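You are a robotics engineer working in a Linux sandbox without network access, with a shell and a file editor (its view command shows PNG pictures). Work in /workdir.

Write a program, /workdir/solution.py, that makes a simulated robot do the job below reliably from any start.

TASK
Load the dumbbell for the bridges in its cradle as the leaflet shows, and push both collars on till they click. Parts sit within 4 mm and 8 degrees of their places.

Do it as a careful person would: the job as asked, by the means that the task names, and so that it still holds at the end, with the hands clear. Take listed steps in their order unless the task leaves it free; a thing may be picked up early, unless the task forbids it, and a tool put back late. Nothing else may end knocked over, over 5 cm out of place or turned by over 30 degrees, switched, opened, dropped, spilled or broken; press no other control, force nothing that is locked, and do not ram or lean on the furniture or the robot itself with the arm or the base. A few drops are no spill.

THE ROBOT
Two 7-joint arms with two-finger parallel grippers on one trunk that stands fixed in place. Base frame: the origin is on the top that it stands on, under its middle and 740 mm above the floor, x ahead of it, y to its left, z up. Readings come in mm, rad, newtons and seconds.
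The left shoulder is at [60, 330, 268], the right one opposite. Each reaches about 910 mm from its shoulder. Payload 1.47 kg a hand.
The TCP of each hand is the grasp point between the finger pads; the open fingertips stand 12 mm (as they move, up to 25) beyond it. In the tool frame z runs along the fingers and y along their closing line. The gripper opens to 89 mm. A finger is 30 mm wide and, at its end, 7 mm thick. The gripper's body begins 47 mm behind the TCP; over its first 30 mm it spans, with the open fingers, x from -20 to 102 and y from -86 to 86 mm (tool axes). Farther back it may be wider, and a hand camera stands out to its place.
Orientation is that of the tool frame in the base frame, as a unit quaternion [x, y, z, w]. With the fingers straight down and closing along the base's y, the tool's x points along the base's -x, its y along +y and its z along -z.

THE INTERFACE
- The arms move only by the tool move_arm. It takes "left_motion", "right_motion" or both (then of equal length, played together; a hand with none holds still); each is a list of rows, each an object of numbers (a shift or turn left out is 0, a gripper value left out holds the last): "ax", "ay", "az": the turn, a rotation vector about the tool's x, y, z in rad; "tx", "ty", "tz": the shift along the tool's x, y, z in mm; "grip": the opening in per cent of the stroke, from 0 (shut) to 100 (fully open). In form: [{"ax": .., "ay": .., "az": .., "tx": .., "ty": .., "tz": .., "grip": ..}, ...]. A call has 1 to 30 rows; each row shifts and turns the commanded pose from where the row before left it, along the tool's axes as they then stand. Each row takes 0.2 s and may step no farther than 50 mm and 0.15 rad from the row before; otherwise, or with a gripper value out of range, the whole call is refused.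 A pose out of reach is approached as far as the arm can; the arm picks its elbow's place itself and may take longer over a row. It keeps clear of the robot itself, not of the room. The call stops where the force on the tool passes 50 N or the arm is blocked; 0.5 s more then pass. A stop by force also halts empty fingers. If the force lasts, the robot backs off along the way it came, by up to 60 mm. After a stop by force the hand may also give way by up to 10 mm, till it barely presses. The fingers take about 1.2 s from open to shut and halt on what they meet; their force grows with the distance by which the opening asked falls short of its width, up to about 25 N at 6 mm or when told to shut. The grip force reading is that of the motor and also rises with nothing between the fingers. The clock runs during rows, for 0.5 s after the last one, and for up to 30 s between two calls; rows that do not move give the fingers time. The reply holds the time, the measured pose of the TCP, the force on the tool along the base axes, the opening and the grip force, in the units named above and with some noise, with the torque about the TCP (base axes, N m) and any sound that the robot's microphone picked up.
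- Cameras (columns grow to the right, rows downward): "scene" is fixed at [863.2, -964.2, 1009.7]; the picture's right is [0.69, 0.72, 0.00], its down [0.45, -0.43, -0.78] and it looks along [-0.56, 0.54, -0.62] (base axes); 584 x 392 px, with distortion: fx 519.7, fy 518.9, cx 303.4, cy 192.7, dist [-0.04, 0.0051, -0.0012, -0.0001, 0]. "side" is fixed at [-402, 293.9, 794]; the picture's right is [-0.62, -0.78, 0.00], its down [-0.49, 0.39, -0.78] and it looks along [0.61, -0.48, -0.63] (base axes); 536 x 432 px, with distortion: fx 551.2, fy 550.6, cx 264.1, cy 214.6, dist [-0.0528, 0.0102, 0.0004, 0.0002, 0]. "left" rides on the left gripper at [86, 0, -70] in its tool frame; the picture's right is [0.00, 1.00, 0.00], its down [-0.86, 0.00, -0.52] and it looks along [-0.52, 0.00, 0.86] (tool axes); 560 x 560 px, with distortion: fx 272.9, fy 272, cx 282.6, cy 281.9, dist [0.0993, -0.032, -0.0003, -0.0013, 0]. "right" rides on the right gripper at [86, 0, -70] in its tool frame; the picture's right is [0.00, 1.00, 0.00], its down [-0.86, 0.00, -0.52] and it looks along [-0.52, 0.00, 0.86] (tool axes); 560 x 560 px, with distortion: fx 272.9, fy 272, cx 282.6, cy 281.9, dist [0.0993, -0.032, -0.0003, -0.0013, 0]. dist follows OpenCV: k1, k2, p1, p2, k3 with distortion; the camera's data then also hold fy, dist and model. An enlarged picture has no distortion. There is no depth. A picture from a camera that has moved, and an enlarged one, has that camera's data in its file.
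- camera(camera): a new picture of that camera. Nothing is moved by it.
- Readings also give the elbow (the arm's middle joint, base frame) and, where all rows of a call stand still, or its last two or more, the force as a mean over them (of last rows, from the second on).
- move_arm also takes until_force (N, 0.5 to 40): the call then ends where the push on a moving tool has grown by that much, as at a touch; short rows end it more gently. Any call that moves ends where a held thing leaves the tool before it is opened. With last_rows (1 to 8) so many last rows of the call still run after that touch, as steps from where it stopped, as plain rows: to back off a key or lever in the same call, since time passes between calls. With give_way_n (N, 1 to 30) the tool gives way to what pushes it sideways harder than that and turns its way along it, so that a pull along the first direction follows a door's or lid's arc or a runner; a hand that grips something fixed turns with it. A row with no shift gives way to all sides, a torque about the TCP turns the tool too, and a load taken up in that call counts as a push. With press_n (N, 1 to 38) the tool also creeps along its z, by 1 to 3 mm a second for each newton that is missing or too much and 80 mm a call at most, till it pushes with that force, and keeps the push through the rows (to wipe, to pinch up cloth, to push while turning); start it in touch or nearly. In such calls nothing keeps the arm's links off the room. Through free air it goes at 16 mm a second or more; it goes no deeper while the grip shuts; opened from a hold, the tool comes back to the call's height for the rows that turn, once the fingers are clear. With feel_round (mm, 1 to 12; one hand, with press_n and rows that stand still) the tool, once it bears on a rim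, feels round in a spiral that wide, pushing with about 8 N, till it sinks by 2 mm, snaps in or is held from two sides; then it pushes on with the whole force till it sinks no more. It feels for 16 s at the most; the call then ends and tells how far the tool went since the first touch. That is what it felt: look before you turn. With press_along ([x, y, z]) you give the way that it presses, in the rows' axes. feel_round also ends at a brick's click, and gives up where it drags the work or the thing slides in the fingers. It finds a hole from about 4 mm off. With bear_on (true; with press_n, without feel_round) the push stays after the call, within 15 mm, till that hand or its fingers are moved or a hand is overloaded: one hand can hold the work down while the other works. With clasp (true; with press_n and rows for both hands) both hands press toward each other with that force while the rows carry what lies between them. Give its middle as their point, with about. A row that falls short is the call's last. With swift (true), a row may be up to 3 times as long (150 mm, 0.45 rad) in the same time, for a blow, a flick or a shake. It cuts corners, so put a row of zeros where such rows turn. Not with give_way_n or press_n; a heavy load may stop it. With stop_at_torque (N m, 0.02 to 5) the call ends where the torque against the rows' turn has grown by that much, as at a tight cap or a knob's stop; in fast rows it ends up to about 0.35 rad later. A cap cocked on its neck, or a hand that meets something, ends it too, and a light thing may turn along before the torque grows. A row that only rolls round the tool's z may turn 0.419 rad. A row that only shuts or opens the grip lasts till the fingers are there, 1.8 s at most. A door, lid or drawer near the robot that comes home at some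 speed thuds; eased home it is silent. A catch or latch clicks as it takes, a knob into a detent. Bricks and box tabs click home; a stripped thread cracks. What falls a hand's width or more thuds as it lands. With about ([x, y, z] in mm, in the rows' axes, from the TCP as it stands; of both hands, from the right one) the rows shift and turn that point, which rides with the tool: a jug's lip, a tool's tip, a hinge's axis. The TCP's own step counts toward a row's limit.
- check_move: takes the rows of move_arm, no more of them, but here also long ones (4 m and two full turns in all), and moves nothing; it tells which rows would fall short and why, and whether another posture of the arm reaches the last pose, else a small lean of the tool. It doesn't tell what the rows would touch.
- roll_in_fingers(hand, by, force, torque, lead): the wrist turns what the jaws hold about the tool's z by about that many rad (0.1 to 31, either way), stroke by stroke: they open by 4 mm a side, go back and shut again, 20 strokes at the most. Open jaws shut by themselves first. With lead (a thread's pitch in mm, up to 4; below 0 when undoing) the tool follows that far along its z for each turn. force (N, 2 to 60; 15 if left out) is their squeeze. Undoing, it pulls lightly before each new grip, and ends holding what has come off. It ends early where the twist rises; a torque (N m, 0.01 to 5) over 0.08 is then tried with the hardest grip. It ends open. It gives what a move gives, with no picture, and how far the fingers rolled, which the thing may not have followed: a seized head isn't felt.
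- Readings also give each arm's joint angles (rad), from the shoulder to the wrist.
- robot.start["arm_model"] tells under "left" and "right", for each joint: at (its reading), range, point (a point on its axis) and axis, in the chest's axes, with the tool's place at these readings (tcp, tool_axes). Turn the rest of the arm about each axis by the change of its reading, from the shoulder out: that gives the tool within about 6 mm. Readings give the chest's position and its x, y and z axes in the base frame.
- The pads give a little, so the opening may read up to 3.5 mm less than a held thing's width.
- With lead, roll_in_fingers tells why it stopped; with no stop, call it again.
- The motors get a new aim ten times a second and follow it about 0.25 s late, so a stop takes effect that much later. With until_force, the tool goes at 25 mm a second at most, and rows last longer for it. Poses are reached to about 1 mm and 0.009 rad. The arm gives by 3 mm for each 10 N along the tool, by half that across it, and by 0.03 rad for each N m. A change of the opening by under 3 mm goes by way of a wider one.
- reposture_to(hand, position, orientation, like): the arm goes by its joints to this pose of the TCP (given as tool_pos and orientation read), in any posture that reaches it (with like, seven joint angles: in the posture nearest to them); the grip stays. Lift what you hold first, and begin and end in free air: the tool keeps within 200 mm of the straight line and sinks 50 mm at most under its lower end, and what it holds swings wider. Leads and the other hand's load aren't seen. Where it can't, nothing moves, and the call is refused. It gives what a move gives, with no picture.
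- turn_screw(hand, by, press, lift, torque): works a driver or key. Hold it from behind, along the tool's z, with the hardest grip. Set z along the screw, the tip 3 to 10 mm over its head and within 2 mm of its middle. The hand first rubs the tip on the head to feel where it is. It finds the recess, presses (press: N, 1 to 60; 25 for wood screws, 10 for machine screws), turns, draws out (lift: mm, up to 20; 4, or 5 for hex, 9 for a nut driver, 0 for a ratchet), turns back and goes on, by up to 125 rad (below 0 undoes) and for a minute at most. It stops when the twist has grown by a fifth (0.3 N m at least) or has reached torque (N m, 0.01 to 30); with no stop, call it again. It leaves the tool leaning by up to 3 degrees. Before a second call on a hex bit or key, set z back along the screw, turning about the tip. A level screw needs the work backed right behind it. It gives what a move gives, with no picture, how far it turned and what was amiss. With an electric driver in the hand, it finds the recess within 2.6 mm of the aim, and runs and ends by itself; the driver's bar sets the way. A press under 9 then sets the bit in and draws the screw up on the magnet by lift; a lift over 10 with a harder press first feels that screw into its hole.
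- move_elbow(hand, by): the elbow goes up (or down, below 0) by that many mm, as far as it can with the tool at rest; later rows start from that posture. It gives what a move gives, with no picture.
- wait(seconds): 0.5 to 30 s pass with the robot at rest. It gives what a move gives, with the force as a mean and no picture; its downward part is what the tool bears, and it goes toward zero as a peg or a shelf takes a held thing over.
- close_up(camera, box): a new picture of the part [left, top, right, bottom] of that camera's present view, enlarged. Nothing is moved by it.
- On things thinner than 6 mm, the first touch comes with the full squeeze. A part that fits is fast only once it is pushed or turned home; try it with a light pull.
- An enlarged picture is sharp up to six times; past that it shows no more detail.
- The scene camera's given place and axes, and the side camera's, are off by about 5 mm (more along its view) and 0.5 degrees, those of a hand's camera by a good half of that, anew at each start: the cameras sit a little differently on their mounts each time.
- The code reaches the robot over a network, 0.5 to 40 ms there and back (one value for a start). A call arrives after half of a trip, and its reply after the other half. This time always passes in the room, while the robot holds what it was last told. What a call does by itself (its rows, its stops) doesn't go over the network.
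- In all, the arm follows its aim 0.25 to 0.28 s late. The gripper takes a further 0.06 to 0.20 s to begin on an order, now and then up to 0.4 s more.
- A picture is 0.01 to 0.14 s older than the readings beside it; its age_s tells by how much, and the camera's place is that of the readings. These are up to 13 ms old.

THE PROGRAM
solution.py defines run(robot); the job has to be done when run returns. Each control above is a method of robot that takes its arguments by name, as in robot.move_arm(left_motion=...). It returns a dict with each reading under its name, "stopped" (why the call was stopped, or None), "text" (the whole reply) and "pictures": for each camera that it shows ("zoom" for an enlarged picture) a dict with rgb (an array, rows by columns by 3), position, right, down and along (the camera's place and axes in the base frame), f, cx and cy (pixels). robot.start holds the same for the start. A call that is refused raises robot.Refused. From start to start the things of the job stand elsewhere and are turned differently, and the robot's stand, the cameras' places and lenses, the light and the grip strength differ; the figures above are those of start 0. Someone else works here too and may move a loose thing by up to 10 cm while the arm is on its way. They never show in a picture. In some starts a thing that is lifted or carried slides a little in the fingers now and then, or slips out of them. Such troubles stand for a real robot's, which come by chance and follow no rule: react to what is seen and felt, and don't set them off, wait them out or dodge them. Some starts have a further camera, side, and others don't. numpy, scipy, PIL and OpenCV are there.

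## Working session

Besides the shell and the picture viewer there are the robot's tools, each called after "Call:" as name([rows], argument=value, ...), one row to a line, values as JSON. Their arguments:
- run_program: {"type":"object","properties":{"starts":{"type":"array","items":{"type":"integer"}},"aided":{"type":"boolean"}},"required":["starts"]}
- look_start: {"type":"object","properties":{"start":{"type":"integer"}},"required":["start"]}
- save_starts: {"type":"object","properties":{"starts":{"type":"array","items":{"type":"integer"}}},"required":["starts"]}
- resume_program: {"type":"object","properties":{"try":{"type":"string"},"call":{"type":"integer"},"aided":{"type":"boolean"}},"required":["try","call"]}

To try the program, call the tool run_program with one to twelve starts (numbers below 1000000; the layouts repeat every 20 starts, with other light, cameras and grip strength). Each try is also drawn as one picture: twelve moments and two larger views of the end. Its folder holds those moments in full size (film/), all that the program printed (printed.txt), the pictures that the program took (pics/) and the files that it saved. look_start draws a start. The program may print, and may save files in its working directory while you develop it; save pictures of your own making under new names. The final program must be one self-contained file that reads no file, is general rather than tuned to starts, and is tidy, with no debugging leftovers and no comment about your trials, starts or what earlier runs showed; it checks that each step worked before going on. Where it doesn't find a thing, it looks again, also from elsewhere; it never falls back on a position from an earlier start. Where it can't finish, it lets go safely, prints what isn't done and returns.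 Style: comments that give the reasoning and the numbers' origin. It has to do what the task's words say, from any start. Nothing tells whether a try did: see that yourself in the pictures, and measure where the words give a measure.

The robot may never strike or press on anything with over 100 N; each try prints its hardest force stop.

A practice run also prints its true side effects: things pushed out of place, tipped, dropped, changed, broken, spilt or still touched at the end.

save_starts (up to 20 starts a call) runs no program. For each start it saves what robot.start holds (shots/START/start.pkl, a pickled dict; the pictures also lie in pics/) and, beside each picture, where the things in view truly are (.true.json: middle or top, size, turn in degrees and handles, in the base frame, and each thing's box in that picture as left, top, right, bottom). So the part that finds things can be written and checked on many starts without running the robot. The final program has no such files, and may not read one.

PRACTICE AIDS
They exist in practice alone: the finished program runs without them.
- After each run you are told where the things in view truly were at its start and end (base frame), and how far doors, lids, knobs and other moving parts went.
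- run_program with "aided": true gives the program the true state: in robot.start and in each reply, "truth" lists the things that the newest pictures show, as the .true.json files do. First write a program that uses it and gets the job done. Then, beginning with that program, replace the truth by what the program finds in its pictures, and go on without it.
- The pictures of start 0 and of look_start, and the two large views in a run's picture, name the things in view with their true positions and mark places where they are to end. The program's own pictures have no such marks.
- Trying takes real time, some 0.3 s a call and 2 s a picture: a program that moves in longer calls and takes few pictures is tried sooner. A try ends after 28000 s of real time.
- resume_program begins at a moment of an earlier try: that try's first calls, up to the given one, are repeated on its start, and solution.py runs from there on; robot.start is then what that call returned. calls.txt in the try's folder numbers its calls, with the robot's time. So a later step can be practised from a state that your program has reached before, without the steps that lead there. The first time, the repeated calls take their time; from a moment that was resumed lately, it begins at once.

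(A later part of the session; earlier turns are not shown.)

```bash
cd /workdir && cat mk.sh && wc -l src/*.py && cat src/a_head.py src/b_arm.py src/c_vision.py
```

```text
#!/bin/bash
cd /workdir
P="src/a_head.py src/b_arm.py src/c_vision.py src/d_hand.py src/e_station.py src/f_job.py"
if [ "$1" = final ]; then cat $P > solution.py
else cat $P src/dev_model.py src/dev_log.py src/dev_tail.py $1 > solution.py; fi
python -c "import ast;ast.parse(open('solution.py').read())" && python -c "import solution" && wc -l solution.py
   51 src/a_head.py
  151 src/b_arm.py
  190 src/c_vision.py
  141 src/d_hand.py
   21 src/dev_drop.py
   36 src/dev_log.py
    1 src/dev_model.py
   33 src/dev_tail.py
  141 src/e_station.py
  519 src/f_job.py
   32 src/t_look.py
   62 src/t_mech.py
   22 src/t_reach.py
 1400 total
"""Load the dumbbell in its cradle as the leaflet shows."""
import math
import re

import cv2
import numpy as np
from scipy import ndimage
from scipy.optimize import least_squares
from scipy.spatial.transform import Rotation

X, Y, Z = np.eye(3)


class Trouble(Exception):
    """The job cannot go on; the message says why."""


    """This attempt failed, but a new one may work."""


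def unit(vector):
    return vector / np.linalg.norm(vector)


def turn(axis, degrees):
    return Rotation.from_rotvec(np.asarray(axis) * math.radians(degrees)).as_matrix()


def rotvec(matrix):
    return Rotation.from_matrix(matrix).as_rotvec()


def align(old, new):
    """The least turn that brings one direction to another."""
    return Rotation.from_rotvec(unit(np.cross(old, new) + 1e-12)
                                * math.atan2(np.linalg.norm(np.cross(old, new)), old @ new)).as_matrix()


def between(R0, R1, part):
    return R0 @ Rotation.from_rotvec(part * rotvec(R0.T @ R1)).as_matrix()


def attitude(yaw, lean=0.0):
    """Tool axes with the fingers down, turned by yaw and with the wrist leant forward (degrees).

    At yaw 0 and 180 the fingers close along y, at 90 and 270 along x. The camera stands out to
    -x, -y, +x and +y at yaw 0, 90, 180 and 270.
    """
    return turn(Y, lean) @ turn(Z, yaw) @ np.diag([-1.0, 1.0, -1.0])


# ---------------------------------------------------------------------------------- the arms

class Linkage:
    """An arm's joints, after robot.start["arm_model"]."""

    def __init__(self, model, chest):
        self.at = np.array(model["at"])
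        self.low, self.high = np.array(model["range"]).T
        self.points = np.array(model["point"]) + chest
        self.axes = np.array(model["axis"]) / np.linalg.norm(model["axis"], axis=1)[:, None]
        self.tcp = np.array(model["tcp"]) + chest
        self.tool = np.array(model["tool_axes"]).T
        self.shoulder = self.points[0]

    def forward(self, q):
        """The TCP, the tool's axes, and how far to the left the elbow's housing stands."""
        turns = Rotation.from_rotvec(self.axes * (q - self.at)[:, None]).as_matrix()
        R, t = np.eye(3), np.zeros(3)
        for i, (point, step) in enumerate(zip(self.points, turns)):
            if i == 3:  # the housing's middle lies 85 mm out along the elbow's axis
                elbow = (R @ point + t)[1] + 85 * max((R @ self.axes[i])[1], 0.0)
            t = t + R @ (point - step @ point)
            R = R @ step
        return R @ self.tcp + t, R @ self.tool, elbow

    def posture(self, p, R, q):
        """Joint angles near q for a pose, and the mm by which they miss it.

        Left to itself, the folded left arm swings its elbow out to the wall beside the table. So
        the spare joint is spent on keeping the elbow inside the shoulder's line (y = 330), as
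        far as that leaves each joint 0.25 rad of travel and the arm roughly upright.
        """
        def misfit(q):
            at, axes, elbow = self.forward(q)
            cramped = np.maximum(0.25 - np.minimum(q - self.low, self.high - q), 0)
            return np.r_[at - p, 200 * rotvec(axes.T @ R), 0.012 * max(elbow - 330, 0),
                         5 * cramped, 0.8 * q[2], 0.5 * q[4]]

        fits = []
        for roll in (-2.0, 0.0, 2.0):  # the last joint spans almost a full turn: try its thirds
            seed = np.clip(np.r_[q[:6], roll], self.low + 0.01, self.high - 0.01)
            fits.append(least_squares(misfit, seed, bounds=(self.low, self.high), max_nfev=60))
        best = min(fits, key=lambda fit: fit.cost)
        return best.x, np.linalg.norm(best.fun[:6])


class Arm:
    """One arm with its gripper. Poses are in the base frame."""

    def __init__(self, robot, name):
        self.robot, self.name = robot, name
        self.side = 1 if name == "left" else -1
        self.linkage = Linkage(robot.start["arm_model"][name], robot.start["chest position"])
        self.clicked = False
        self.note(robot.start)
        self.aim = self.p, self.R  # rows count from the commanded pose, so that is tracked

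    def note(self, reply):
        name = self.name
        self.p = np.array(reply[name + "_tool_pos"], float)
        self.R = Rotation.from_quat(reply[name + "_orientation"]).as_matrix()
        self.q = np.array(reply[name + "_joint angles"], float)
        self.force = np.array(reply[name + "_ft_force"], float)
        self.moment = np.array(reply[name + "_moment"], float)
        self.width = reply[name + "_width"]
        self.stopped, self.text = reply["stopped"], reply["text"]
        for sound in re.findall(r"\b(snap|pop)\b", self.text):  # a catch that takes, or lets go
            self.clicked = sound == "snap"
        return reply

    def play(self, rows, **options):
        return self.note(self.robot.move_arm(**{self.name + "_motion": rows}, **options))

    def line(self, p, R=None, step=20.0, touch=None, press=None):
        """Go straight, step mm a row; returns whether it got there.

        With touch it goes only till the push grows by so many N; with press it bears down so hard.
        """
        p0, R0 = self.aim
        p, R = np.array(p, float), R0 if R is None else R
        way, swing = p - p0, rotvec(R0.T @ R)
        n = max(1, math.ceil(np.linalg.norm(way) / step), math.ceil(np.linalg.norm(swing) / 0.07))
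        rows = [dict(zip(("tx", "ty", "tz", "ax", "ay", "az"),
                         (np.r_[between(R0, R, i / n).T @ way, swing] / n).tolist())) for i in range(n)]
        options = {"until_force": touch} if touch else {}
        if press:
            options = {"press_n": press, "press_along": (-R0[2]).tolist()}
        short = False
        for i in range(0, n, 30):
            self.play(rows[i:i + 30], **options)
            short = short or "short by" in self.text
            if self.stopped and "on the row's line" in self.stopped and not short:
                part = (self.p - p0) @ way / max(way @ way, 1e-9)
                self.aim = p0 + part * way, between(R0, R, np.clip(part, 0, 1))
                return False
            if self.stopped:
                break
        if short or press or self.stopped:  # the robot then counts on from where it is
            self.aim = self.p, self.R
            return not self.stopped and np.linalg.norm(p - self.p) < 3
        self.aim = p, R
        return True

    def shift(self, by, **options):
        return self.line(self.aim[0] + by, **options)

    def settle(self, p, point=np.zeros(3), within=0.8):
        """Bring a point of the tool (tool axes) to p: a move ends a mm or two off, readings don't."""
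        for _ in range(3):
            miss = p - (self.p + self.R @ point)
            if np.linalg.norm(miss) < within or np.linalg.norm(miss) > 8:
                break
            self.shift(0.6 * miss)
        return np.linalg.norm(p - (self.p + self.R @ point))

    def travel(self, p, R):
        """Go through free air by the joints, in legs short enough to stay near the straight line."""
        p0, R0 = self.aim
        p = np.array(p, float)
        q1 = self.linkage.posture(p, R, self.q)[0]
        q0 = self.q
        n = max(1, math.ceil(np.linalg.norm(p - p0) / 150), math.ceil(np.abs(q1 - q0)[:6].max() / 0.6))
        for i in range(1, n + 1):
            # The joints' way round decides how the hand rolls (the short way may be out of range),
            # but the fingers keep pointing between their first and last direction.
            q = q0 + (q1 - q0) * i / n
            axes = self.linkage.forward(q)[1]
            axes = R if i == n else align(axes[:, 2], (n - i) * R0[:, 2] + i * R[:, 2]) @ axes
            at = p0 + (p - p0) * i / n
            like = q1 if i == n else self.linkage.posture(at, axes, q)[0]
            quaternion = Rotation.from_matrix(axes).as_quat()
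            try:
                self.note(self.robot.reposture_to(hand=self.name, position=at.tolist(),
                                                  orientation=quaternion.tolist(), like=like.tolist()))
                self.aim = at, Rotation.from_quat(quaternion).as_matrix()
            except self.robot.Refused:  # no way by the joints; rows go as far as the arm can
                if not self.line(at, axes) and i == n:
                    raise Again("the arm cannot get there") from None
            if self.stopped:
                self.aim = self.p, self.R
                raise Again(f"the arm was stopped on its way: {self.stopped}")

    def open_to(self, mm):
        self.play([{"grip": min(100.0, mm / 0.89)}])

    def feel(self):
        """The mean force on the tool at rest; a single reading has 0.5 N of noise."""
        self.note(self.robot.wait(seconds=0.8))
        return self.force



# ------------------------------------------------------------------------- shapes and pictures
# A shape is a list of convex lumps, each given by its corners in the thing's own frame, in mm.
# The sizes were measured in close pictures.

def prism(corners, y0, y1):
    return np.array([[x, y, z] for x, z in corners for y in (y0, y1)], float)


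def slab(half_x, y0, y1, z0, z1):
    return prism([(-half_x, z0), (half_x, z0), (half_x, z1), (-half_x, z1)], y0, y1)


def circle(radius, n=72):
    angles = np.arange(n) * 2 * math.pi / n
    return radius * np.c_[np.cos(angles), np.sin(angles)]


def disc(radius, half, bevel):
    return np.r_[prism(circle(radius), bevel - half, half - bevel),
                 prism(circle(radius - bevel), -half, half)]


CRADLE = [slab(50, -56, 56, 0, 6)]
for _y in ((41.6, 52.9), (-52.9, -41.6)):  # two uprights, each with two horns beside its notch
    CRADLE += [slab(27.7, *_y, 6, 45.8)]
    CRADLE += [prism([(s * 16.2, 45.8), (s * 27.7, 45.8), (s * 27.7, 74.2), (s * 22.2, 74.2),
                      (s * 16.2, 64.7)], *_y) for s in (1, -1)]
# The bar's dark handle. The shiny flanges at its ends mirror it, so the dark reaches to their tops.
HANDLE = [np.r_[prism(circle(15), -48, 48), prism([(-8, 18), (8, 18)], -56, 56)]]


def darkness(rgb):
    return -np.log(rgb.mean(axis=-1) + 20)


def blueness(rgb):
    return np.log((rgb[..., 2] + 40) / (rgb[..., 0] + 40))


def redness(rgb):
    return np.log((rgb[..., 0] + 40) / (rgb[..., 1] + 40))


class View:
    """An enlarged picture (so without distortion), and where its camera truly stands.

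    mount is the camera's error on its mount, in its own axes: a shift in mm, a turn in mrad.
    gain takes the colour cast out.
    """

    def __init__(self, picture, mount, gain=1.0):
        self.rgb = gain * cv2.GaussianBlur(picture["rgb"].astype(np.float32), (0, 0), 0.8)
        self.f, self.centre = picture["f"], np.array([picture["cx"], picture["cy"]])
        self.given_eye = np.array(picture["position"], float)
        self.given_axes = Rotation.from_matrix([picture[k] for k in ("right", "down", "along")]).as_matrix()
        self.remount(mount)

    def remount(self, mount):
        self.mount = mount
        self.eye = self.given_eye + mount[:3] @ self.given_axes
        self.axes = Rotation.from_rotvec(-mount[3:] / 1000).as_matrix() @ self.given_axes

    def pixels(self, points):
        local = (points - self.eye) @ self.axes.T
        return self.centre + self.f * local[..., :2] / np.maximum(local[..., 2:], 1.0)

    def at_height(self, pixel, z):
        ray = np.r_[(np.asarray(pixel) - self.centre) / self.f, 1] @ self.axes
        return self.eye + ray * (z - self.eye[2]) / min(ray[2], -1e-6)

    def scale(self, point):
        """Pixels to a mm at that point."""
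        return self.f / ((point - self.eye) @ self.axes[2])

    @staticmethod
    def sample(image, pixels):
        return ndimage.map_coordinates(image, [pixels[..., 1], pixels[..., 0]], order=1, cval=np.nan)

    def cover(self, shape, p, R, margin):
        """The pixels of a shape, and of margin mm round it."""
        image = np.zeros(self.rgb.shape[:2], np.uint8)
        if (p - self.eye) @ self.axes[2] > 80:  # else it is beside or behind the camera
            for lump in shape:
                hull = cv2.convexHull(self.pixels(p + lump @ R.T).round().astype(np.int32))
                cv2.fillConvexPoly(image, hull, 1)
                cv2.polylines(image, [hull], True, 1, max(1, round(2 * margin * self.scale(p))))
        return image > 0

    def outline(self, shape, p, R):
        """Points on a shape's silhouette, 2 mm apart (its own frame), and their outward normals."""
        step = 2 * self.scale(p)
        corners = [self.pixels(p + lump @ R.T).astype(np.float32) for lump in shape]
        rings = [cv2.convexHull(c, returnPoints=False)[:, 0] for c in corners]
        points, normals = [], []
        for k, (lump, c, ring) in enumerate(zip(shape, corners, rings)):
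            ring = np.r_[ring, ring[0]]
            sides = np.diff(c[ring], axis=0)
            ends = np.r_[0, np.cumsum(np.linalg.norm(sides, axis=1))]
            for s in np.arange(step / 2, ends[-1], step):
                i = np.searchsorted(ends, s) - 1
                part = (s - ends[i]) / (ends[i + 1] - ends[i])
                normal = np.array([sides[i, 1], -sides[i, 0]]) / (ends[i + 1] - ends[i])
                beyond = tuple(map(float, c[ring[i]] + part * sides[i] + step * normal))
                if all(cv2.pointPolygonTest(corners[m][rings[m]], beyond, False) < 0
                       for m in range(len(shape)) if m != k):
                    points.append(lump[ring[i]] * (1 - part) + lump[ring[i + 1]] * part)
                    normals.append(normal)
        return np.reshape(points, (-1, 3)), np.reshape(normals, (-1, 2))

    def edges(self, shade, pixels, normals, reach):
        """Where the shade falls most steeply along each normal, and by how much it falls there."""
        steps = np.arange(-reach - 3, reach + 3.01, 0.5)
        profile = self.sample(shade, pixels[:, None] + normals[:, None] * steps[:, None])
        fall = np.nan_to_num(-ndimage.gaussian_filter1d(profile, 2.5, axis=1, order=1))[:, 6:-6]
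        best, rows = fall.argmax(axis=1), np.arange(len(pixels))
        drop = np.nan_to_num(profile[rows, best] - profile[rows, best + 12])
        return pixels + normals * steps[best + 6][:, None], drop


def fit(views, shape, shade, p, R, doubt, reaches, mount_doubt=np.zeros(6)):
    """Move a shape till its silhouette lies on the edges in the views.

    doubt is how far the first guess may be off: a shift (mm) and a turn (degrees) in the base's
    axes; 0 holds a value fixed. mount_doubt frees the camera's mount too. reaches are the mm
    searched for an edge, round by round. Returns the pose and the share of the outline that fits.
    """
    shades = [shade(view.rgb) for view in views]
    doubt, mount = np.r_[doubt, mount_doubt], views[0].mount
    free = doubt > 0

    def placed(x):
        change = np.zeros(12)
        change[free] = x * doubt[free]
        if free[6:].any():
            for view in views:
                view.remount(mount + change[6:])
        return p + change[:3], Rotation.from_rotvec(np.radians(change[3:6])).as_matrix() @ R

    def gaps(x, found):
        at, axes = placed(x)
        return np.concatenate([((view.pixels(at + points @ axes.T) - edge) * normals).sum(axis=1)
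                               / view.scale(p) for view, points, normals, edge in found])

    x = np.zeros(free.sum())
    trust = 1.2 if free[6:].any() else 0.3  # a view's points share its pose's noise, 0.25 mm
    for reach in reaches:
        at, axes = placed(x)
        found, count = [], 0
        for view, image in zip(views, shades):
            points, normals = view.outline(shape, at, axes)
            edge, drop = view.edges(image, view.pixels(at + points @ axes.T), normals,
                                    max(2, round(reach * view.scale(p))))
            clear = drop > 0.12  # grain and soft shadows stay under this
            found.append((view, points[clear], normals[clear], edge[clear]))
            count += len(points)
        soft = max(0.3, reach / 5)  # wider gaps than this count less and less: they are other edges
        x = least_squares(lambda x: np.r_[soft * np.arcsinh(gaps(x, found) / soft), trust * x], x).x
    near = max(0.7, 1.0 / views[0].scale(p))  # 0.7 mm, or a pixel in a far picture
    return *placed(x), (np.abs(gaps(x, found)) < near).sum() / max(count, 1)


def search(views, shades, shape, places, turns, solid=True):
    """The place and turn at which a shape stands out best; shades are high where it may be.

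    A solid shape must also be so in its middle.
    """
    best = -np.inf, None, None
    cells = np.floor((places[:, :2] - places[:, :2].min(axis=0)) / 64)
    for cell in np.unique(cells, axis=0):  # the silhouette changes little within such a cell
        some = places[(cells == cell).all(axis=1)]
        for R in turns:
            scores = 0
            for view, shade in zip(views, shades):
                points, normals = view.outline(shape, some.mean(axis=0), R)
                pixels = view.pixels(some[:, None] + points[::3] @ R.T)
                across = 4 * view.scale(some[0]) * normals[::3]
                inside, outside = view.sample(shade, pixels - across), view.sample(shade, pixels + across)
                if solid:
                    inside = np.minimum(inside, view.sample(shade, view.pixels(some))[:, None])
                scores = scores + np.clip(np.nan_to_num(inside - outside), -0.5, 0.5).mean(axis=1)
            if scores.max() > best[0]:
                best = scores.max(), some[scores.argmax()], R
    return best[1:]


def grid(middle, half_x, half_y, half_z=0, step=4):
    ticks = [np.arange(-half, half + 1, step) for half in (half_x, half_y, half_z)]
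    return middle + np.stack(np.meshgrid(*ticks), axis=-1).reshape(-1, 3)
```

```bash
cd /workdir && cat src/d_hand.py src/e_station.py
```

```text
class Part:
    """A ring that goes on the bar. Its own y is its axis.

    height is that of its middle when it stands in the rack; held is where its middle is to lie in
    the tool's axes, with the fingers on its faces or across its rim.
    """

    def __init__(self, name, colour, radius, half, bevel, height, held, across):
        self.name, self.colour, self.radius, self.half, self.height = name, colour, radius, half, height
        self.held, self.across = np.array(held, float), across
        self.width = 2 * (radius if across else half)
        self.turn = turn(Z, 90 if across else 0)  # its own axes in the tool's
        self.shape = [disc(radius, half, bevel)]
        self.shade = blueness if colour == "blue" else redness

    def mask(self, rgb):
        """Its colour, in a picture where the table is a grey of 140.

        There the wooden racks reach a redness of 0.2, orange lies at 0.3 to 0.55 and red beyond;
        glints on steel reach a blueness of 0.45, and the blue plates lie above 0.65.
        """
        red, blue = redness(rgb), blueness(rgb)
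        if self.colour == "blue":
            return blue > 0.55
        is_red = (red > 0.5) & (red > -0.72 * blue)
        if self.colour == "red":
            return is_red
        return (red > 0.27) & (blue < -0.55) & ~ndimage.binary_dilation(is_red, iterations=3)

    def spots(self, view, z, hidden=False):
        """The middles of the patches of its colour and of about its size, taken to be at height z."""
        mask = ndimage.binary_closing(self.mask(view.rgb) & ~np.asarray(hidden), iterations=2)
        labels = ndimage.label(mask)[0]
        found = []
        for i, (rows, columns) in enumerate(ndimage.find_objects(labels), 1):
            p = view.at_height([(columns.start + columns.stop - 1) / 2, (rows.start + rows.stop - 1) / 2], z)
            area = (labels[rows, columns] == i).sum() / view.scale(p) ** 2
            if area > 1.5 * self.radius * self.half:  # edge-on it covers 4 x radius x half
                found.append(p)
        return found

    def patch(self, view, near):
        """Its colour as a shade for a search, blurred by 2 mm to bridge the search's steps."""
        return ndimage.gaussian_filter(0.5 * self.mask(view.rgb), 2 * view.scale(near))

    def locate(self, views, hidden, near):
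        """Its pose, however it stands or lies within 30 mm of near, and the share of outline that fits."""
        shades = [np.where(known, np.nan, self.patch(view, near)) for view, known in zip(views, hidden)]
        turns = [turn(Z, yaw) @ turn(X, 90 - tilt)  # about 16 degrees apart
                 for tilt, count, span in ((0, 1, 360), (20, 8, 360), (40, 15, 360), (58, 20, 360),
                                           (74, 22, 360), (90, 12, 180))
                 for yaw in np.arange(count) * span / count]
        p = np.r_[near[:2], 35]
        for half, step in ((30, 6), (9, 3)):
            p, R = search(views, shades, self.shape, grid(p, half, half, half, step), turns, solid=False)
        return fit(views, self.shape, self.shade, p, R, [5, 5, 5, 10, 10, 10], [7, 5, 3, 2, 1.5, 1.5])

    def depth(self, held):
        """How far the fingertips reach onto it: past a plate's rim, or past a collar's widest."""
        return fingertip(self.width) - held[2] + (0 if self.across else self.radius)


# A plate is held by its faces, so high that the fingertips (25 mm past the TCP) pass 5 mm clear of
# the sleeve. A collar is held across its rim, as deep as the rack's top lets the fingertips go.
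LARGE = Part("large plate", "blue", 48, 5.5, 1.8, height=53, held=(9, 0, 43), across=False)
SMALL = Part("small plate", "orange", 38, 4.5, 1.0, height=43, held=(9, 0, 43), across=False)
COLLAR = Part("collar", "red", 22, 10, 2.3, height=37, held=(0, 0, 12.5), across=True)


class Hand(Arm):
    """An arm with the camera on its gripper."""

    def __init__(self, robot, name):
        super().__init__(robot, name)
        self.mount, self.gain = np.zeros(6), 1.0
        self.lens = View(robot.start["pictures"][name], self.mount)
        self.lens_pose = self.p, self.R
        self.trail = []  # the poses by which what it holds came from its place

    def look(self, point=None, radius=0.0):
        """A picture taken at rest: the whole view, or radius mm round a point."""
        self.feel()
        size = min(self.lens.rgb.shape[:2])
        middle, half = np.full(2, size / 2), size / 2
        if point is not None:
            p, R = self.lens_pose
            point = p + R @ self.R.T @ (point - self.p)  # where the first picture would show it
            half = np.clip(abs(radius * self.lens.scale(point)), size / 12, size / 2)
            middle = np.clip(self.lens.pixels(point), half, size - half)
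        box = [int(v) for v in (*(middle - half), *(middle + half))]
        return View(self.robot.close_up(camera=self.name, box=box)["pictures"]["zoom"], self.mount, self.gain)

    def where(self, point):
        return self.p + self.R @ point

    def holds(self, width):
        """The pads give, so the opening reads up to 3.5 mm under the width that it holds."""
        return width - 4.5 < self.width < width + 2

    def check_hold(self, width):
        if not self.holds(width):
            self.trail = []
            raise Again("it slipped out of the fingers")

    def reach_in(self, p, back=40):
        """Come along the fingers to p, the last part gently."""
        forward = self.aim[1][:, 2]
        self.line(p - back * forward)
        self.settle(p - back * forward)
        if not self.shift(back * forward, step=6, touch=8) and (p - self.p) @ forward > 4:
            raise Again("the fingers met something on their way in")

    def take(self, p, width):
        """Bring the TCP to p and close on a thing that wide."""
        self.reach_in(p)
        self.trail = [(self.p, self.aim[1])]
        self.open_to(0)
        if not self.holds(width):
            self.trail = []
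            raise Again("the fingers did not close on it")

    def carry(self, width, p, R=None):
        arrived = self.line(p, R, step=5, touch=20)  # well over the weight that comes on in lifting
        self.check_hold(width)
        if not arrived and np.linalg.norm(p - self.p) > 10:
            raise Again("the way was blocked")
        self.trail.append((self.p, self.aim[1]))

    def release(self, opening, back):
        self.trail = []
        self.open_to(opening)
        self.shift(-back * self.R[:, 2], step=15)

    def let_go(self):
        """Put back what it holds by the way that it came, and get clear."""
        for p, R in reversed(self.trail):
            if self.line(self.aim[0] + p - self.p, R, step=5, touch=8):
                self.settle(p)
        self.release(self.width + 10, 90 if self.p[2] < 180 else 0)


# ------------------------------------------------------------------------------- the station

TIP = 131.0  # the sleeves end this far from the bar's middle
PLAY = 2.3  # the flanges stand this far outside the cradle's uprights, so the bar can slide
AXIS_HEIGHT = 61.5  # the notches' floor and the handle's radius
BAR_HEIGHT = 20.5  # of its axis when it lies on its flanges
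PEDESTAL = 80.0  # at the bar's height an arm's pedestal is solid this far out (felt; it looks slimmer)


def fingertip(opening):
    """How far the fingertips stand beyond the TCP: 25 mm when shut, 12 when open."""
    return 25 - 13 * (min(opening, 89) / 89) ** 1.7


def gripper(opening):
    """Points on the fingers, the body, the camera and the wrist, in the tool's axes."""
    tip, half = fingertip(opening), opening / 2
    points = []
    for back in np.linspace(0, tip + 47, 9):  # a finger is 7 mm thick at its end, and grows
        thick = np.interp(back, [0, 25, 70], [7, 14, 42])
        points += [(x, side * (half + t), tip - back) for x in (-15, 0, 15) for side in (1, -1)
                   for t in (0, thick / 2, thick)]
    points += [(x, y, z) for x in (-20, 20) for y in np.linspace(-1, 1, 11) * (42 + half) for z in (-47, -77)]
    points += [(x, y, z) for x, z in ((45, -47), (75, -47), (102, -47), (117, -70), (110, -100))
               for y in (-25, -8, 8, 25)]
    points += [(x, y, z) for x, y in circle(48, 12) for z in range(-100, -281, -30)]
    return np.array(points, float)


def straddles(axis):
    """Tool axes with the fingers on the faces of a standing ring, leant in its plane; none if it lies."""
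    if abs(axis[2]) > 0.85:  # it leans by more than 58 degrees
        return []
    down = unit(axis[2] * axis - Z)
    return [np.c_[np.cross(y, z), y, z] for lean in range(-48, 49, 3)
            for y in (axis, -axis) for z in [turn(axis, lean) @ down]]


def sweep(points, poses):
    """Where points of the tool pass in straight moves through these poses, after the first."""
    return np.concatenate([p0 + part * (p1 - p0) + points @ between(R0, R1, part).T
                           for (p0, R0), (p1, R1) in zip(poses, poses[1:])
                           for part in np.linspace(0, 1, 13)[1:]])


class Station:
    """The cradle's frame (x toward the leaflet, y along the bar), and what stands round it."""

    def __init__(self, origin, axes, pedestals):
        self.origin, self.axes, self.pedestals = origin, axes, pedestals
        self.stock, self.loaded = [], []  # (part, its middle): in the racks, and on the bar
        self.rack_ends = {}  # for each side, the x of the rack's middle and how far out it begins
        mast = self.local(np.zeros(3))  # the robot's own, at the base frame's origin
        self.boxes = [((-50, -56, 0), (50, 56, 6)), ((-28, -53, 0), (28, 53, 75)),  # the cradle
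                      ((-21, -66, 41), (21, 66, 82)), ((-13, -TIP - PLAY, 49), (13, TIP + PLAY, 74)),  # the bar
                      (mast + (-48, -48, 0), mast + (48, 48, 65)),  # the mast's foot, bracket and pole
                      (mast + (-110, -26, 65), mast + (79, 26, 116)), (mast + (-30, -30, 0), mast + (30, 30, 999))]

    def place(self, x, y, z):
        return self.origin + self.axes @ [x, y, z]

    def local(self, p):
        return (p - self.origin) @ self.axes

    def on_axis(self, hand, along):
        return self.place(0, hand.side * along, AXIS_HEIGHT)

    def along(self, hand, point):
        """How far out along the bar a point of the tool is, on that hand's side."""
        return hand.side * self.local(hand.where(point))[1]

    def outward(self, hand):
        return hand.side * self.axes[:, 1]

    def pose(self, yaw, lean=0.0):
        return self.axes @ attitude(yaw, lean)

    def room(self, hand):
        """The gap between that arm's pedestal and a large plate held just before the sleeve's end."""
        rim = self.on_axis(hand, TIP + 2 * LARGE.half) - LARGE.radius * self.axes[:, 0]
        return np.linalg.norm((rim - hand.linkage.shoulder)[:2]) - PEDESTAL

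    def add_rack(self, side, stock):
        """A rack is 100 mm wide and 24 high, and ends 21 mm past its first and last slot."""
        self.stock += stock
        x, y, _ = self.local(np.array([p for _, p in stock])).T
        self.boxes.append(((np.median(x) - 52, y.min() - 23, 0), (np.median(x) + 52, y.max() + 23, 24)))
        self.rack_ends[side] = np.median(x), np.abs(y).min() - 21

    def clearance(self, points):
        """How far the points stay from everything there, in mm; below 0 if one is inside."""
        local = self.local(points)
        x, y, z = local.T
        # The leaflet's foot is 195 mm before the cradle; it leans back by 36 degrees.
        gaps = [z, np.maximum.reduce([0.81 * (192 + 0.725 * z - x), np.abs(y) - 245, z - 268])]
        gaps += [np.maximum(low - local, local - high).max(axis=1) for low, high in self.boxes]
        for part, middle in self.stock + self.loaded:
            x, y, z = (local - self.local(middle)).T
            gaps.append(np.maximum(np.hypot(x, z) - part.radius, np.abs(y) - part.half) - 2)
        for pedestal in self.pedestals:  # higher up it is a column, 65 mm with the robot's own margin
            gaps.append(np.linalg.norm(points - [*pedestal[:2], AXIS_HEIGHT], axis=1) - PEDESTAL)
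            gaps.append(np.linalg.norm((points - pedestal)[:, :2], axis=1) - 65)
        return np.min(gaps)

    def known(self, view, part):
        """The pixels of such parts whose places are known."""
        covers = [view.cover(part.shape, p, self.axes, 4) for other, p in self.stock + self.loaded if other is part]
        return np.any(covers + [np.zeros(view.rgb.shape[:2], bool)], axis=0)

    def best_grip(self, hand, grips, opening, usual, onward=()):
        """Of these TCP poses, the one nearest to the usual turn that has room; None if none has.

        onward are shifts from the grip, for which there must be room too.
        """
        def cost(grip):
            p, R = grip
            poses = [(p - 80 * R[:, 2], R), grip] + [(p + shift, R) for shift in onward]
            room = self.clearance(sweep(gripper(opening), poses))
            # With its wrist (250 mm behind the TCP) within 205 mm of the pedestal's axis, the arm
            # folds into itself; and the last joint's travel ends where the camera points back.
            cramped = 205 - np.linalg.norm((p - 250 * R[:, 2] - hand.linkage.shoulder)[:2])
            if room < -2 or cramped > 15 or min(R[0, 0], between(R, usual, 0.5)[0, 0]) < -0.5:
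                return np.inf
            return math.degrees(np.linalg.norm(rotvec(usual.T @ R))) + 5 * max(cramped, 0) + 12 * max(2 - room, 0)

        costs = [cost(grip) for grip in grips]
        return grips[np.argmin(costs)] if np.isfinite(costs).any() else None

    def low_way(self, points, start, end):
        """The lowest way from one pose to over another that leaves these points of the tool 14 mm of room.

        What slips out on a low way does not fall far.
        """
        (p0, R0), (p1, R1) = start, end
        ways = [[(p0 + rise * up / up[2], R0), (np.r_[p1[:2], max(p0[2] + rise, p1[2])], R1)]
                for rise in range(16, 161, 4) for up in (Z, -R0[:, 2])]
        touching = min(self.clearance(p0 + points @ R0.T), 0)  # a thing at rest touches its support
        return max(ways, key=lambda way: min(self.clearance(sweep(points, way)), 14)
                   + min(self.clearance(sweep(points, [start, way[0]])) - touching + 1, 0))
```

```bash
cd /workdir && sed -n 1,270p src/f_job.py
```

```text
# ----------------------------------------------------------------------------------- the job
# The leaflet's steps 3 to 6, with each part's place along the bar in mm from its middle: the
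# plates rest against the flange (it ends at 64) and one another, and the collar's catch follows.

STEPS = [(LARGE, 70.0), (LARGE, 81.0), (SMALL, 91.0), (COLLAR, 106.5)]
TRIES = 8


class Job:
    def __init__(self, robot):
        self.robot = robot
        self.left, self.right = self.hands = [Hand(robot, "left"), Hand(robot, "right")]
        self.station = None
        self.missing = ["the bar"] + [f"the {hand.name} {part.name} at {home:.0f} mm"
                                      for part, home in STEPS for hand in self.hands]

    def park(self, hand):
        """Over its own rack: clear of the other hand, and with the whole side in view."""
        hand.travel(self.station.place(175, hand.side * 250, 260), self.station.pose(180, 10))

    # ------------------------------------------------------------------ step 1: the cradle

    def find_cradle(self):
        for hand in self.hands:  # the leaflet stands 265 mm high
            hand.line([*hand.p[:2], max(hand.p[2], 380)])
        self.right.travel([300, -480, 330], attitude(180, 10))
        for x, y in ((240, -60), (240, 90), (250, -170), (330, -60)):
            self.left.travel([x, y, 330], attitude(180))
            view = self.left.look()
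            p, R = search([view], [darkness(view.rgb)], CRADLE, grid(np.array([x - 70, y, 0]), 100, 240),
                          [turn(Z, yaw) for yaw in (-8, 0, 8)])
            p, R, share = fit([view], CRADLE, darkness, p, R, [8, 8, 0, 0, 0, 5], [6, 3, 2])
            if share > 0.6:
                break
        else:
            raise Trouble("the cradle was not found")
        pedestals = [hand.linkage.shoulder for hand in self.hands]
        self.station = Station(p, R, pedestals)
        places, turns = zip(*[self.calibrate(hand) for hand in self.hands])
        self.station = Station(np.mean(places, axis=0), between(*turns, 0.5), pedestals)
        for hand in self.hands:
            if self.station.room(hand) < -10:
                raise Trouble(f"the {hand.name} arm's pedestal leaves no room to put plates on the bar")
            self.take_stock(hand)

    def calibrate(self, hand):
        """See the cradle from three sides: that tells its place from the camera's mounting error."""
        station = self.station
        hand.open_to(60)
        for lift in (0, 25):
            views = []
            for yaw, lean, at in ((90, 12, (65, -20, 190)), (180, 5, (45, 0, 170)), (270, 12, (65, 20, 190))):
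                hand.travel(station.place(*at) + lift * Z, station.pose(yaw, lean))
                views.append(hand.look(station.place(0, 0, 30), 95))
            p, R, share = fit(views, CRADLE, darkness, station.origin, station.axes, [6, 6, 0, 0, 0, 2],
                              [9, 6, 4, 2, 1.5, 1.5], mount_doubt=[2, 2, 4, 4, 4, 4])
            if share > 0.7:
                hand.mount = views[0].mount
                self.park(hand)
                return p, R
        raise Trouble(f"the {hand.name} camera does not make out the cradle")

    def take_stock(self, hand):
        """Learn the table's colour in this camera, and what stands in this side's rack."""
        station = self.station
        view = hand.look()
        table = view.pixels(grid(station.place(70, hand.side * 200, 0), 110, 220))
        hand.gain = 140 / np.array([np.nanmedian(view.sample(view.rgb[..., c], table)) for c in range(3)])
        view.rgb *= hand.gain
        # Past x = 190 are the pictures on the leaflet.
        stock = [(part, p) for part in (LARGE, SMALL, COLLAR) for p in part.spots(view, part.height)
                 if 60 < station.local(p)[0] < 190 and 0 < hand.side * station.local(p)[1] < 400]
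        if stock:
            station.add_rack(hand.side, stock)

    # --------------------------------------------------------------------- step 2: the bar

    def find_bar(self, hand):
        """Ends with the fingers over the handle; returns the bar's middle."""
        station = self.station
        places = grid(station.place(115, 0, BAR_HEIGHT), 80, 150)  # between cradle, leaflet and racks
        for y in (0, 110, -110):
            hand.travel(station.place(115, y, 330), station.pose(180))
            view = hand.look()
            p, R = search([view], [darkness(view.rgb)], HANDLE, places, [turn(Z, yaw) for yaw in range(-90, 90, 6)])
            p, R, share = fit([view], HANDLE, darkness, p, R, [6, 6, 0, 0, 0, 6], [5, 3, 2])
            if share < 0.6:
                continue
            hand.travel(p + 130 * Z, R @ attitude(90))
            seen, R, share = fit([hand.look(p, 140)], HANDLE, darkness, p, R, [6, 6, 0, 0, 0, 6], [5, 3, 2, 1.5])
            enough = 0.65 if station.local(p)[0] > 85 else 0.35  # against the dark cradle one side is lost
            if share < enough or np.linalg.norm(seen - p) > 5:
                raise Again("the bar is no longer where it was")
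            hand.line(seen + 84 * Z, R @ attitude(90))
            return seen
        # Slipped into the cradle, the dark handle doesn't show at all; the fingers will tell.
        R = station.pose(90, 10)
        hand.travel(station.on_axis(hand, 0) - 110 * R[:, 2], R)
        return station.on_axis(hand, 0)

    @staticmethod
    def bar_in_hand(hand, held):
        """The bar's middle in the tool's axes, from where the handle meets the nearer flange.

        The pads fix all but its slide along its length, which is the tool's x.
        """
        corner = held + [56, 0, -BAR_HEIGHT]
        view = hand.look(hand.where(corner), 35)
        line = corner + np.outer(np.arange(-15, 15.1, 0.25), X)
        shade = np.mean([view.sample(darkness(view.rgb), view.pixels(hand.p + (line + y * Y) @ hand.R.T))
                         for y in range(-5, 6)], axis=0)
        # The first step to the light counts, for the flange's far edge glints as well.
        lighter = np.flatnonzero(shade[:-6] - shade[6:] > 0.25)
        if not len(lighter) or np.ptp(shade[:lighter[0] + 1]) > 0.3:
            return None
        return held + line[lighter[0] + 5] - corner

    def seat_bar(self, hand):
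        station = self.station
        seat, R = station.on_axis(hand, 0), station.pose(90, 10)  # leaning keeps the wrist off the mast
        over = seat + 42 * Z  # there the flanges pass 8 mm over the horns
        hand.open_to(52)
        p = self.find_bar(hand)
        for _ in range(4):
            # So high over the axis, the fingertips stay off the table, or off the cradle's foot and screw.
            hand.take(p - (15 if 30 < station.local(p)[0] < 85 else 9) * hand.aim[1][:, 2], 30)
            held = self.bar_in_hand(hand, hand.R.T @ (p - hand.p) * [1, 0, 1])
            if held is None:
                raise Again("the handle is not gripped in its middle")
            if np.linalg.norm(hand.where(held) - seat) < PLAY + 1.7:
                return hand.release(42, 110)
            hand.carry(30, hand.aim[0] + (over - p)[2] * Z)
            if p[2] < 40:  # come in square, so that the flanges pass outside the uprights
                hand.carry(30, over + 70 * station.axes[:, 0] - R @ held, R)
            hand.carry(30, over - R @ held, R)
            hand.settle(over, held)
            hand.shift(-52 * Z, step=4, touch=6)
            hand.feel()
            hand.check_hold(30)
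            if hand.where(held)[2] < AXIS_HEIGHT + 4:
                return hand.release(42, 110)
            # Either it has sunk in the fingers, or a flange sits on the horns. A new grip tells which.
            hand.release(52, 20)
            p = seat
        raise Again("the bar does not go down into the cradle")

    # ------------------------------------------------------- steps 3 to 6: finding a part

    def find_stray(self, hand, part):
        """The middle and turn of such a part that is neither in stock nor loaded, however it lies."""
        station, tried = self.station, []
        for x, y in ((175, 250), (175, 90), (110, 180), (175, -90), (175, 370)):
            hand.travel(station.place(x, hand.side * y, 260), station.pose(180, 10))
            view = hand.look()
            spots = part.spots(view, 30, station.known(view, part))
            for spot in sorted(spots, key=lambda p: np.linalg.norm(p - station.place(90, hand.side * 190, 30))):
                x, y, _ = station.local(spot)
                if not (-130 < x < 200 and -200 < hand.side * y < 430) or any(
                        np.linalg.norm(spot - other) < 15 for other in tried):
                    continue
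                tried.append(spot)
                views = []
                for yaw in (90, 180, 270):  # two pictures leave open which way a ring tilts
                    R = station.pose(yaw, 10)
                    hand.travel(station.place(np.clip(x, 110, 150), y, 200) + 35 * R[:, 0] * [1, 1, 0], R)
                    views.append(hand.look(spot, part.radius + 55))
                p, R, share = part.locate(views, [station.known(view, part) for view in views], spot)
                if share > 0.45:
                    return p, R
        raise Trouble(f"no {part.name} is to be found on the {hand.name} side")

    def confirm(self, hand, part, p, turned, grip):
        """Look from 75 mm before the grip till the part is where the grip expects it; returns its middle."""
        offset, R = grip[0] - p, grip[1]
        for _ in range(3):
            hand.travel(p + offset - 75 * R[:, 2], R)
            view = hand.look(p, part.radius + 25)
            seen, _, share = fit([view], part.shape, part.shade, p, turned, [8, 8, 2, 0, 0, 3], [9, 5, 3, 1.5, 1.5])
            if share > 0.6 and np.linalg.norm(seen - p) < 4:
                return seen
            if share < 0.4:
                break
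            p = seen
        raise Again(f"the {part.name} is not where it seemed to be")

    @staticmethod
    def part_in_hand(hand, part, held):
        """The part's middle in the tool's axes, as the camera sees it now: it may have slid."""
        view = hand.look(hand.where(held), part.radius + 26)
        hand.check_hold(part.width)
        p, R = hand.where(held), hand.R @ part.turn
        places = p + grid(8 * Z, 12, 0, 16, step=2) @ hand.R.T
        seen, _ = search([view], [part.patch(view, p)], part.shape, places, [R], solid=False)
        fits = [fit([view], part.shape, part.shade, guess, R, [6, 6, 6, 0, 0, 0], [7, 5, 3, 1.5, 1.5])
                for guess in (p, seen)]
        seen, _, share = max(fits, key=lambda found: found[2])
        # The fingers hide some of it, so a small change is more likely an error than a slide.
        if share < 0.45 or np.linalg.norm(seen - p) < 2:
            return held
        held = hand.R.T @ (seen - hand.p) * [1, 0, 1]
        if part.depth(held) < 0.6 * part.depth(part.held):
            raise Again("it slid down to the fingertips")
        return held

    # ------------------------------------------------------- steps 3 to 6: loading a part

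    def usual(self, hand, part, lean):
        """The tool's turn with the part held square to the bar; a collar's puts the camera outboard."""
        return self.station.pose(180 + 90 * hand.side if part is COLLAR else 180, lean)

    def pick(self, hand, part, p, turned):
        """Grip a standing or leaning part; returns its middle in the tool's axes, or None if there's no way."""
        grips = [(p - R @ part.turn.T @ part.held, R @ part.turn.T) for R in straddles(turned[:, 1])]
        opening = 56 if part is COLLAR else 30
        grip = self.station.best_grip(hand, grips, opening, self.usual(hand, part, 6 if part is COLLAR else 12))
        if grip is None:
            return None
        hand.open_to(opening)
        p = self.confirm(hand, part, p, turned, grip)
        hand.take(p - grip[1] @ part.held, part.width)
        return hand.R.T @ (p - hand.p) * [1, 0, 1]

    def bring(self, hand, part, held):
        """Carry the part to before the sleeve's end, from the front; returns how it is held, and the turn."""
        station = self.station
        # A collar's fingers stand out past its face, and the rear one has to pass the sleeve's end:
        # so a collar comes in on a slant. A plate has to keep off the rack's end instead.
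        before = TIP + PLAY + (17 if part.across else part.half + 5)
        R = self.usual(hand, part, 15 if part.across else 12)
        front = station.place(115, hand.side * (before + (16 if part.across else 2)), AXIS_HEIGHT)
        points = np.r_[gripper(part.width), held + part.shape[0][::3] @ part.turn]
        lifted, (stage, R) = station.low_way(points, hand.aim, (front - R @ held, R))
        hand.carry(part.width, *lifted)
        gripped, held = held, self.part_in_hand(hand, part, held)
        sunk = max((hand.R @ (gripped - held))[2], 0)
        if sunk > 1:
            hand.carry(part.width, hand.aim[0] + sunk * Z)
        hand.carry(part.width, stage + sunk * Z, R)
        # From here on, the place to put it back is the open table below.
        hand.trail = [(front + (part.radius - AXIS_HEIGHT) * Z - R @ held, R)]
        held = self.part_in_hand(hand, part, held)
        hand.carry(part.width, front - R @ held)
        R = self.usual(hand, part, self.lean(hand, part))
        hand.carry(part.width, station.on_axis(hand, before) - R @ held, R)
        return held, R

    def lean(self, hand, part):
        """At the sleeve the wrist leans forward, off the mast and, where that is near, off the pedestal."""
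        tight = self.station.room(hand) < 35
        if part is COLLAR:
            return 43 if tight else 25
        return 32 if tight else 18

    def thread(self, hand, part, held, R, stop):
        """Slide the held part on till its middle is at stop; returns how far out it is then."""
        station, outward = self.station, self.station.outward(hand)
        start = TIP + PLAY + part.half + 3.5
        aside = np.zeros(3)
        for attempt in range(9):
            held = self.part_in_hand(hand, part, held)
            before = station.on_axis(hand, start) + aside
            hand.line(before - R @ held, R, step=6)
            hand.settle(before, held)
            rest = hand.feel()
            for _ in range(4):  # the bevels give knocks that end a row, though nothing is in the way
                arrived = hand.shift((stop - station.along(hand, held)) * outward, step=3, touch=10)
                push = hand.feel() - rest
                hand.check_hold(part.width)
```

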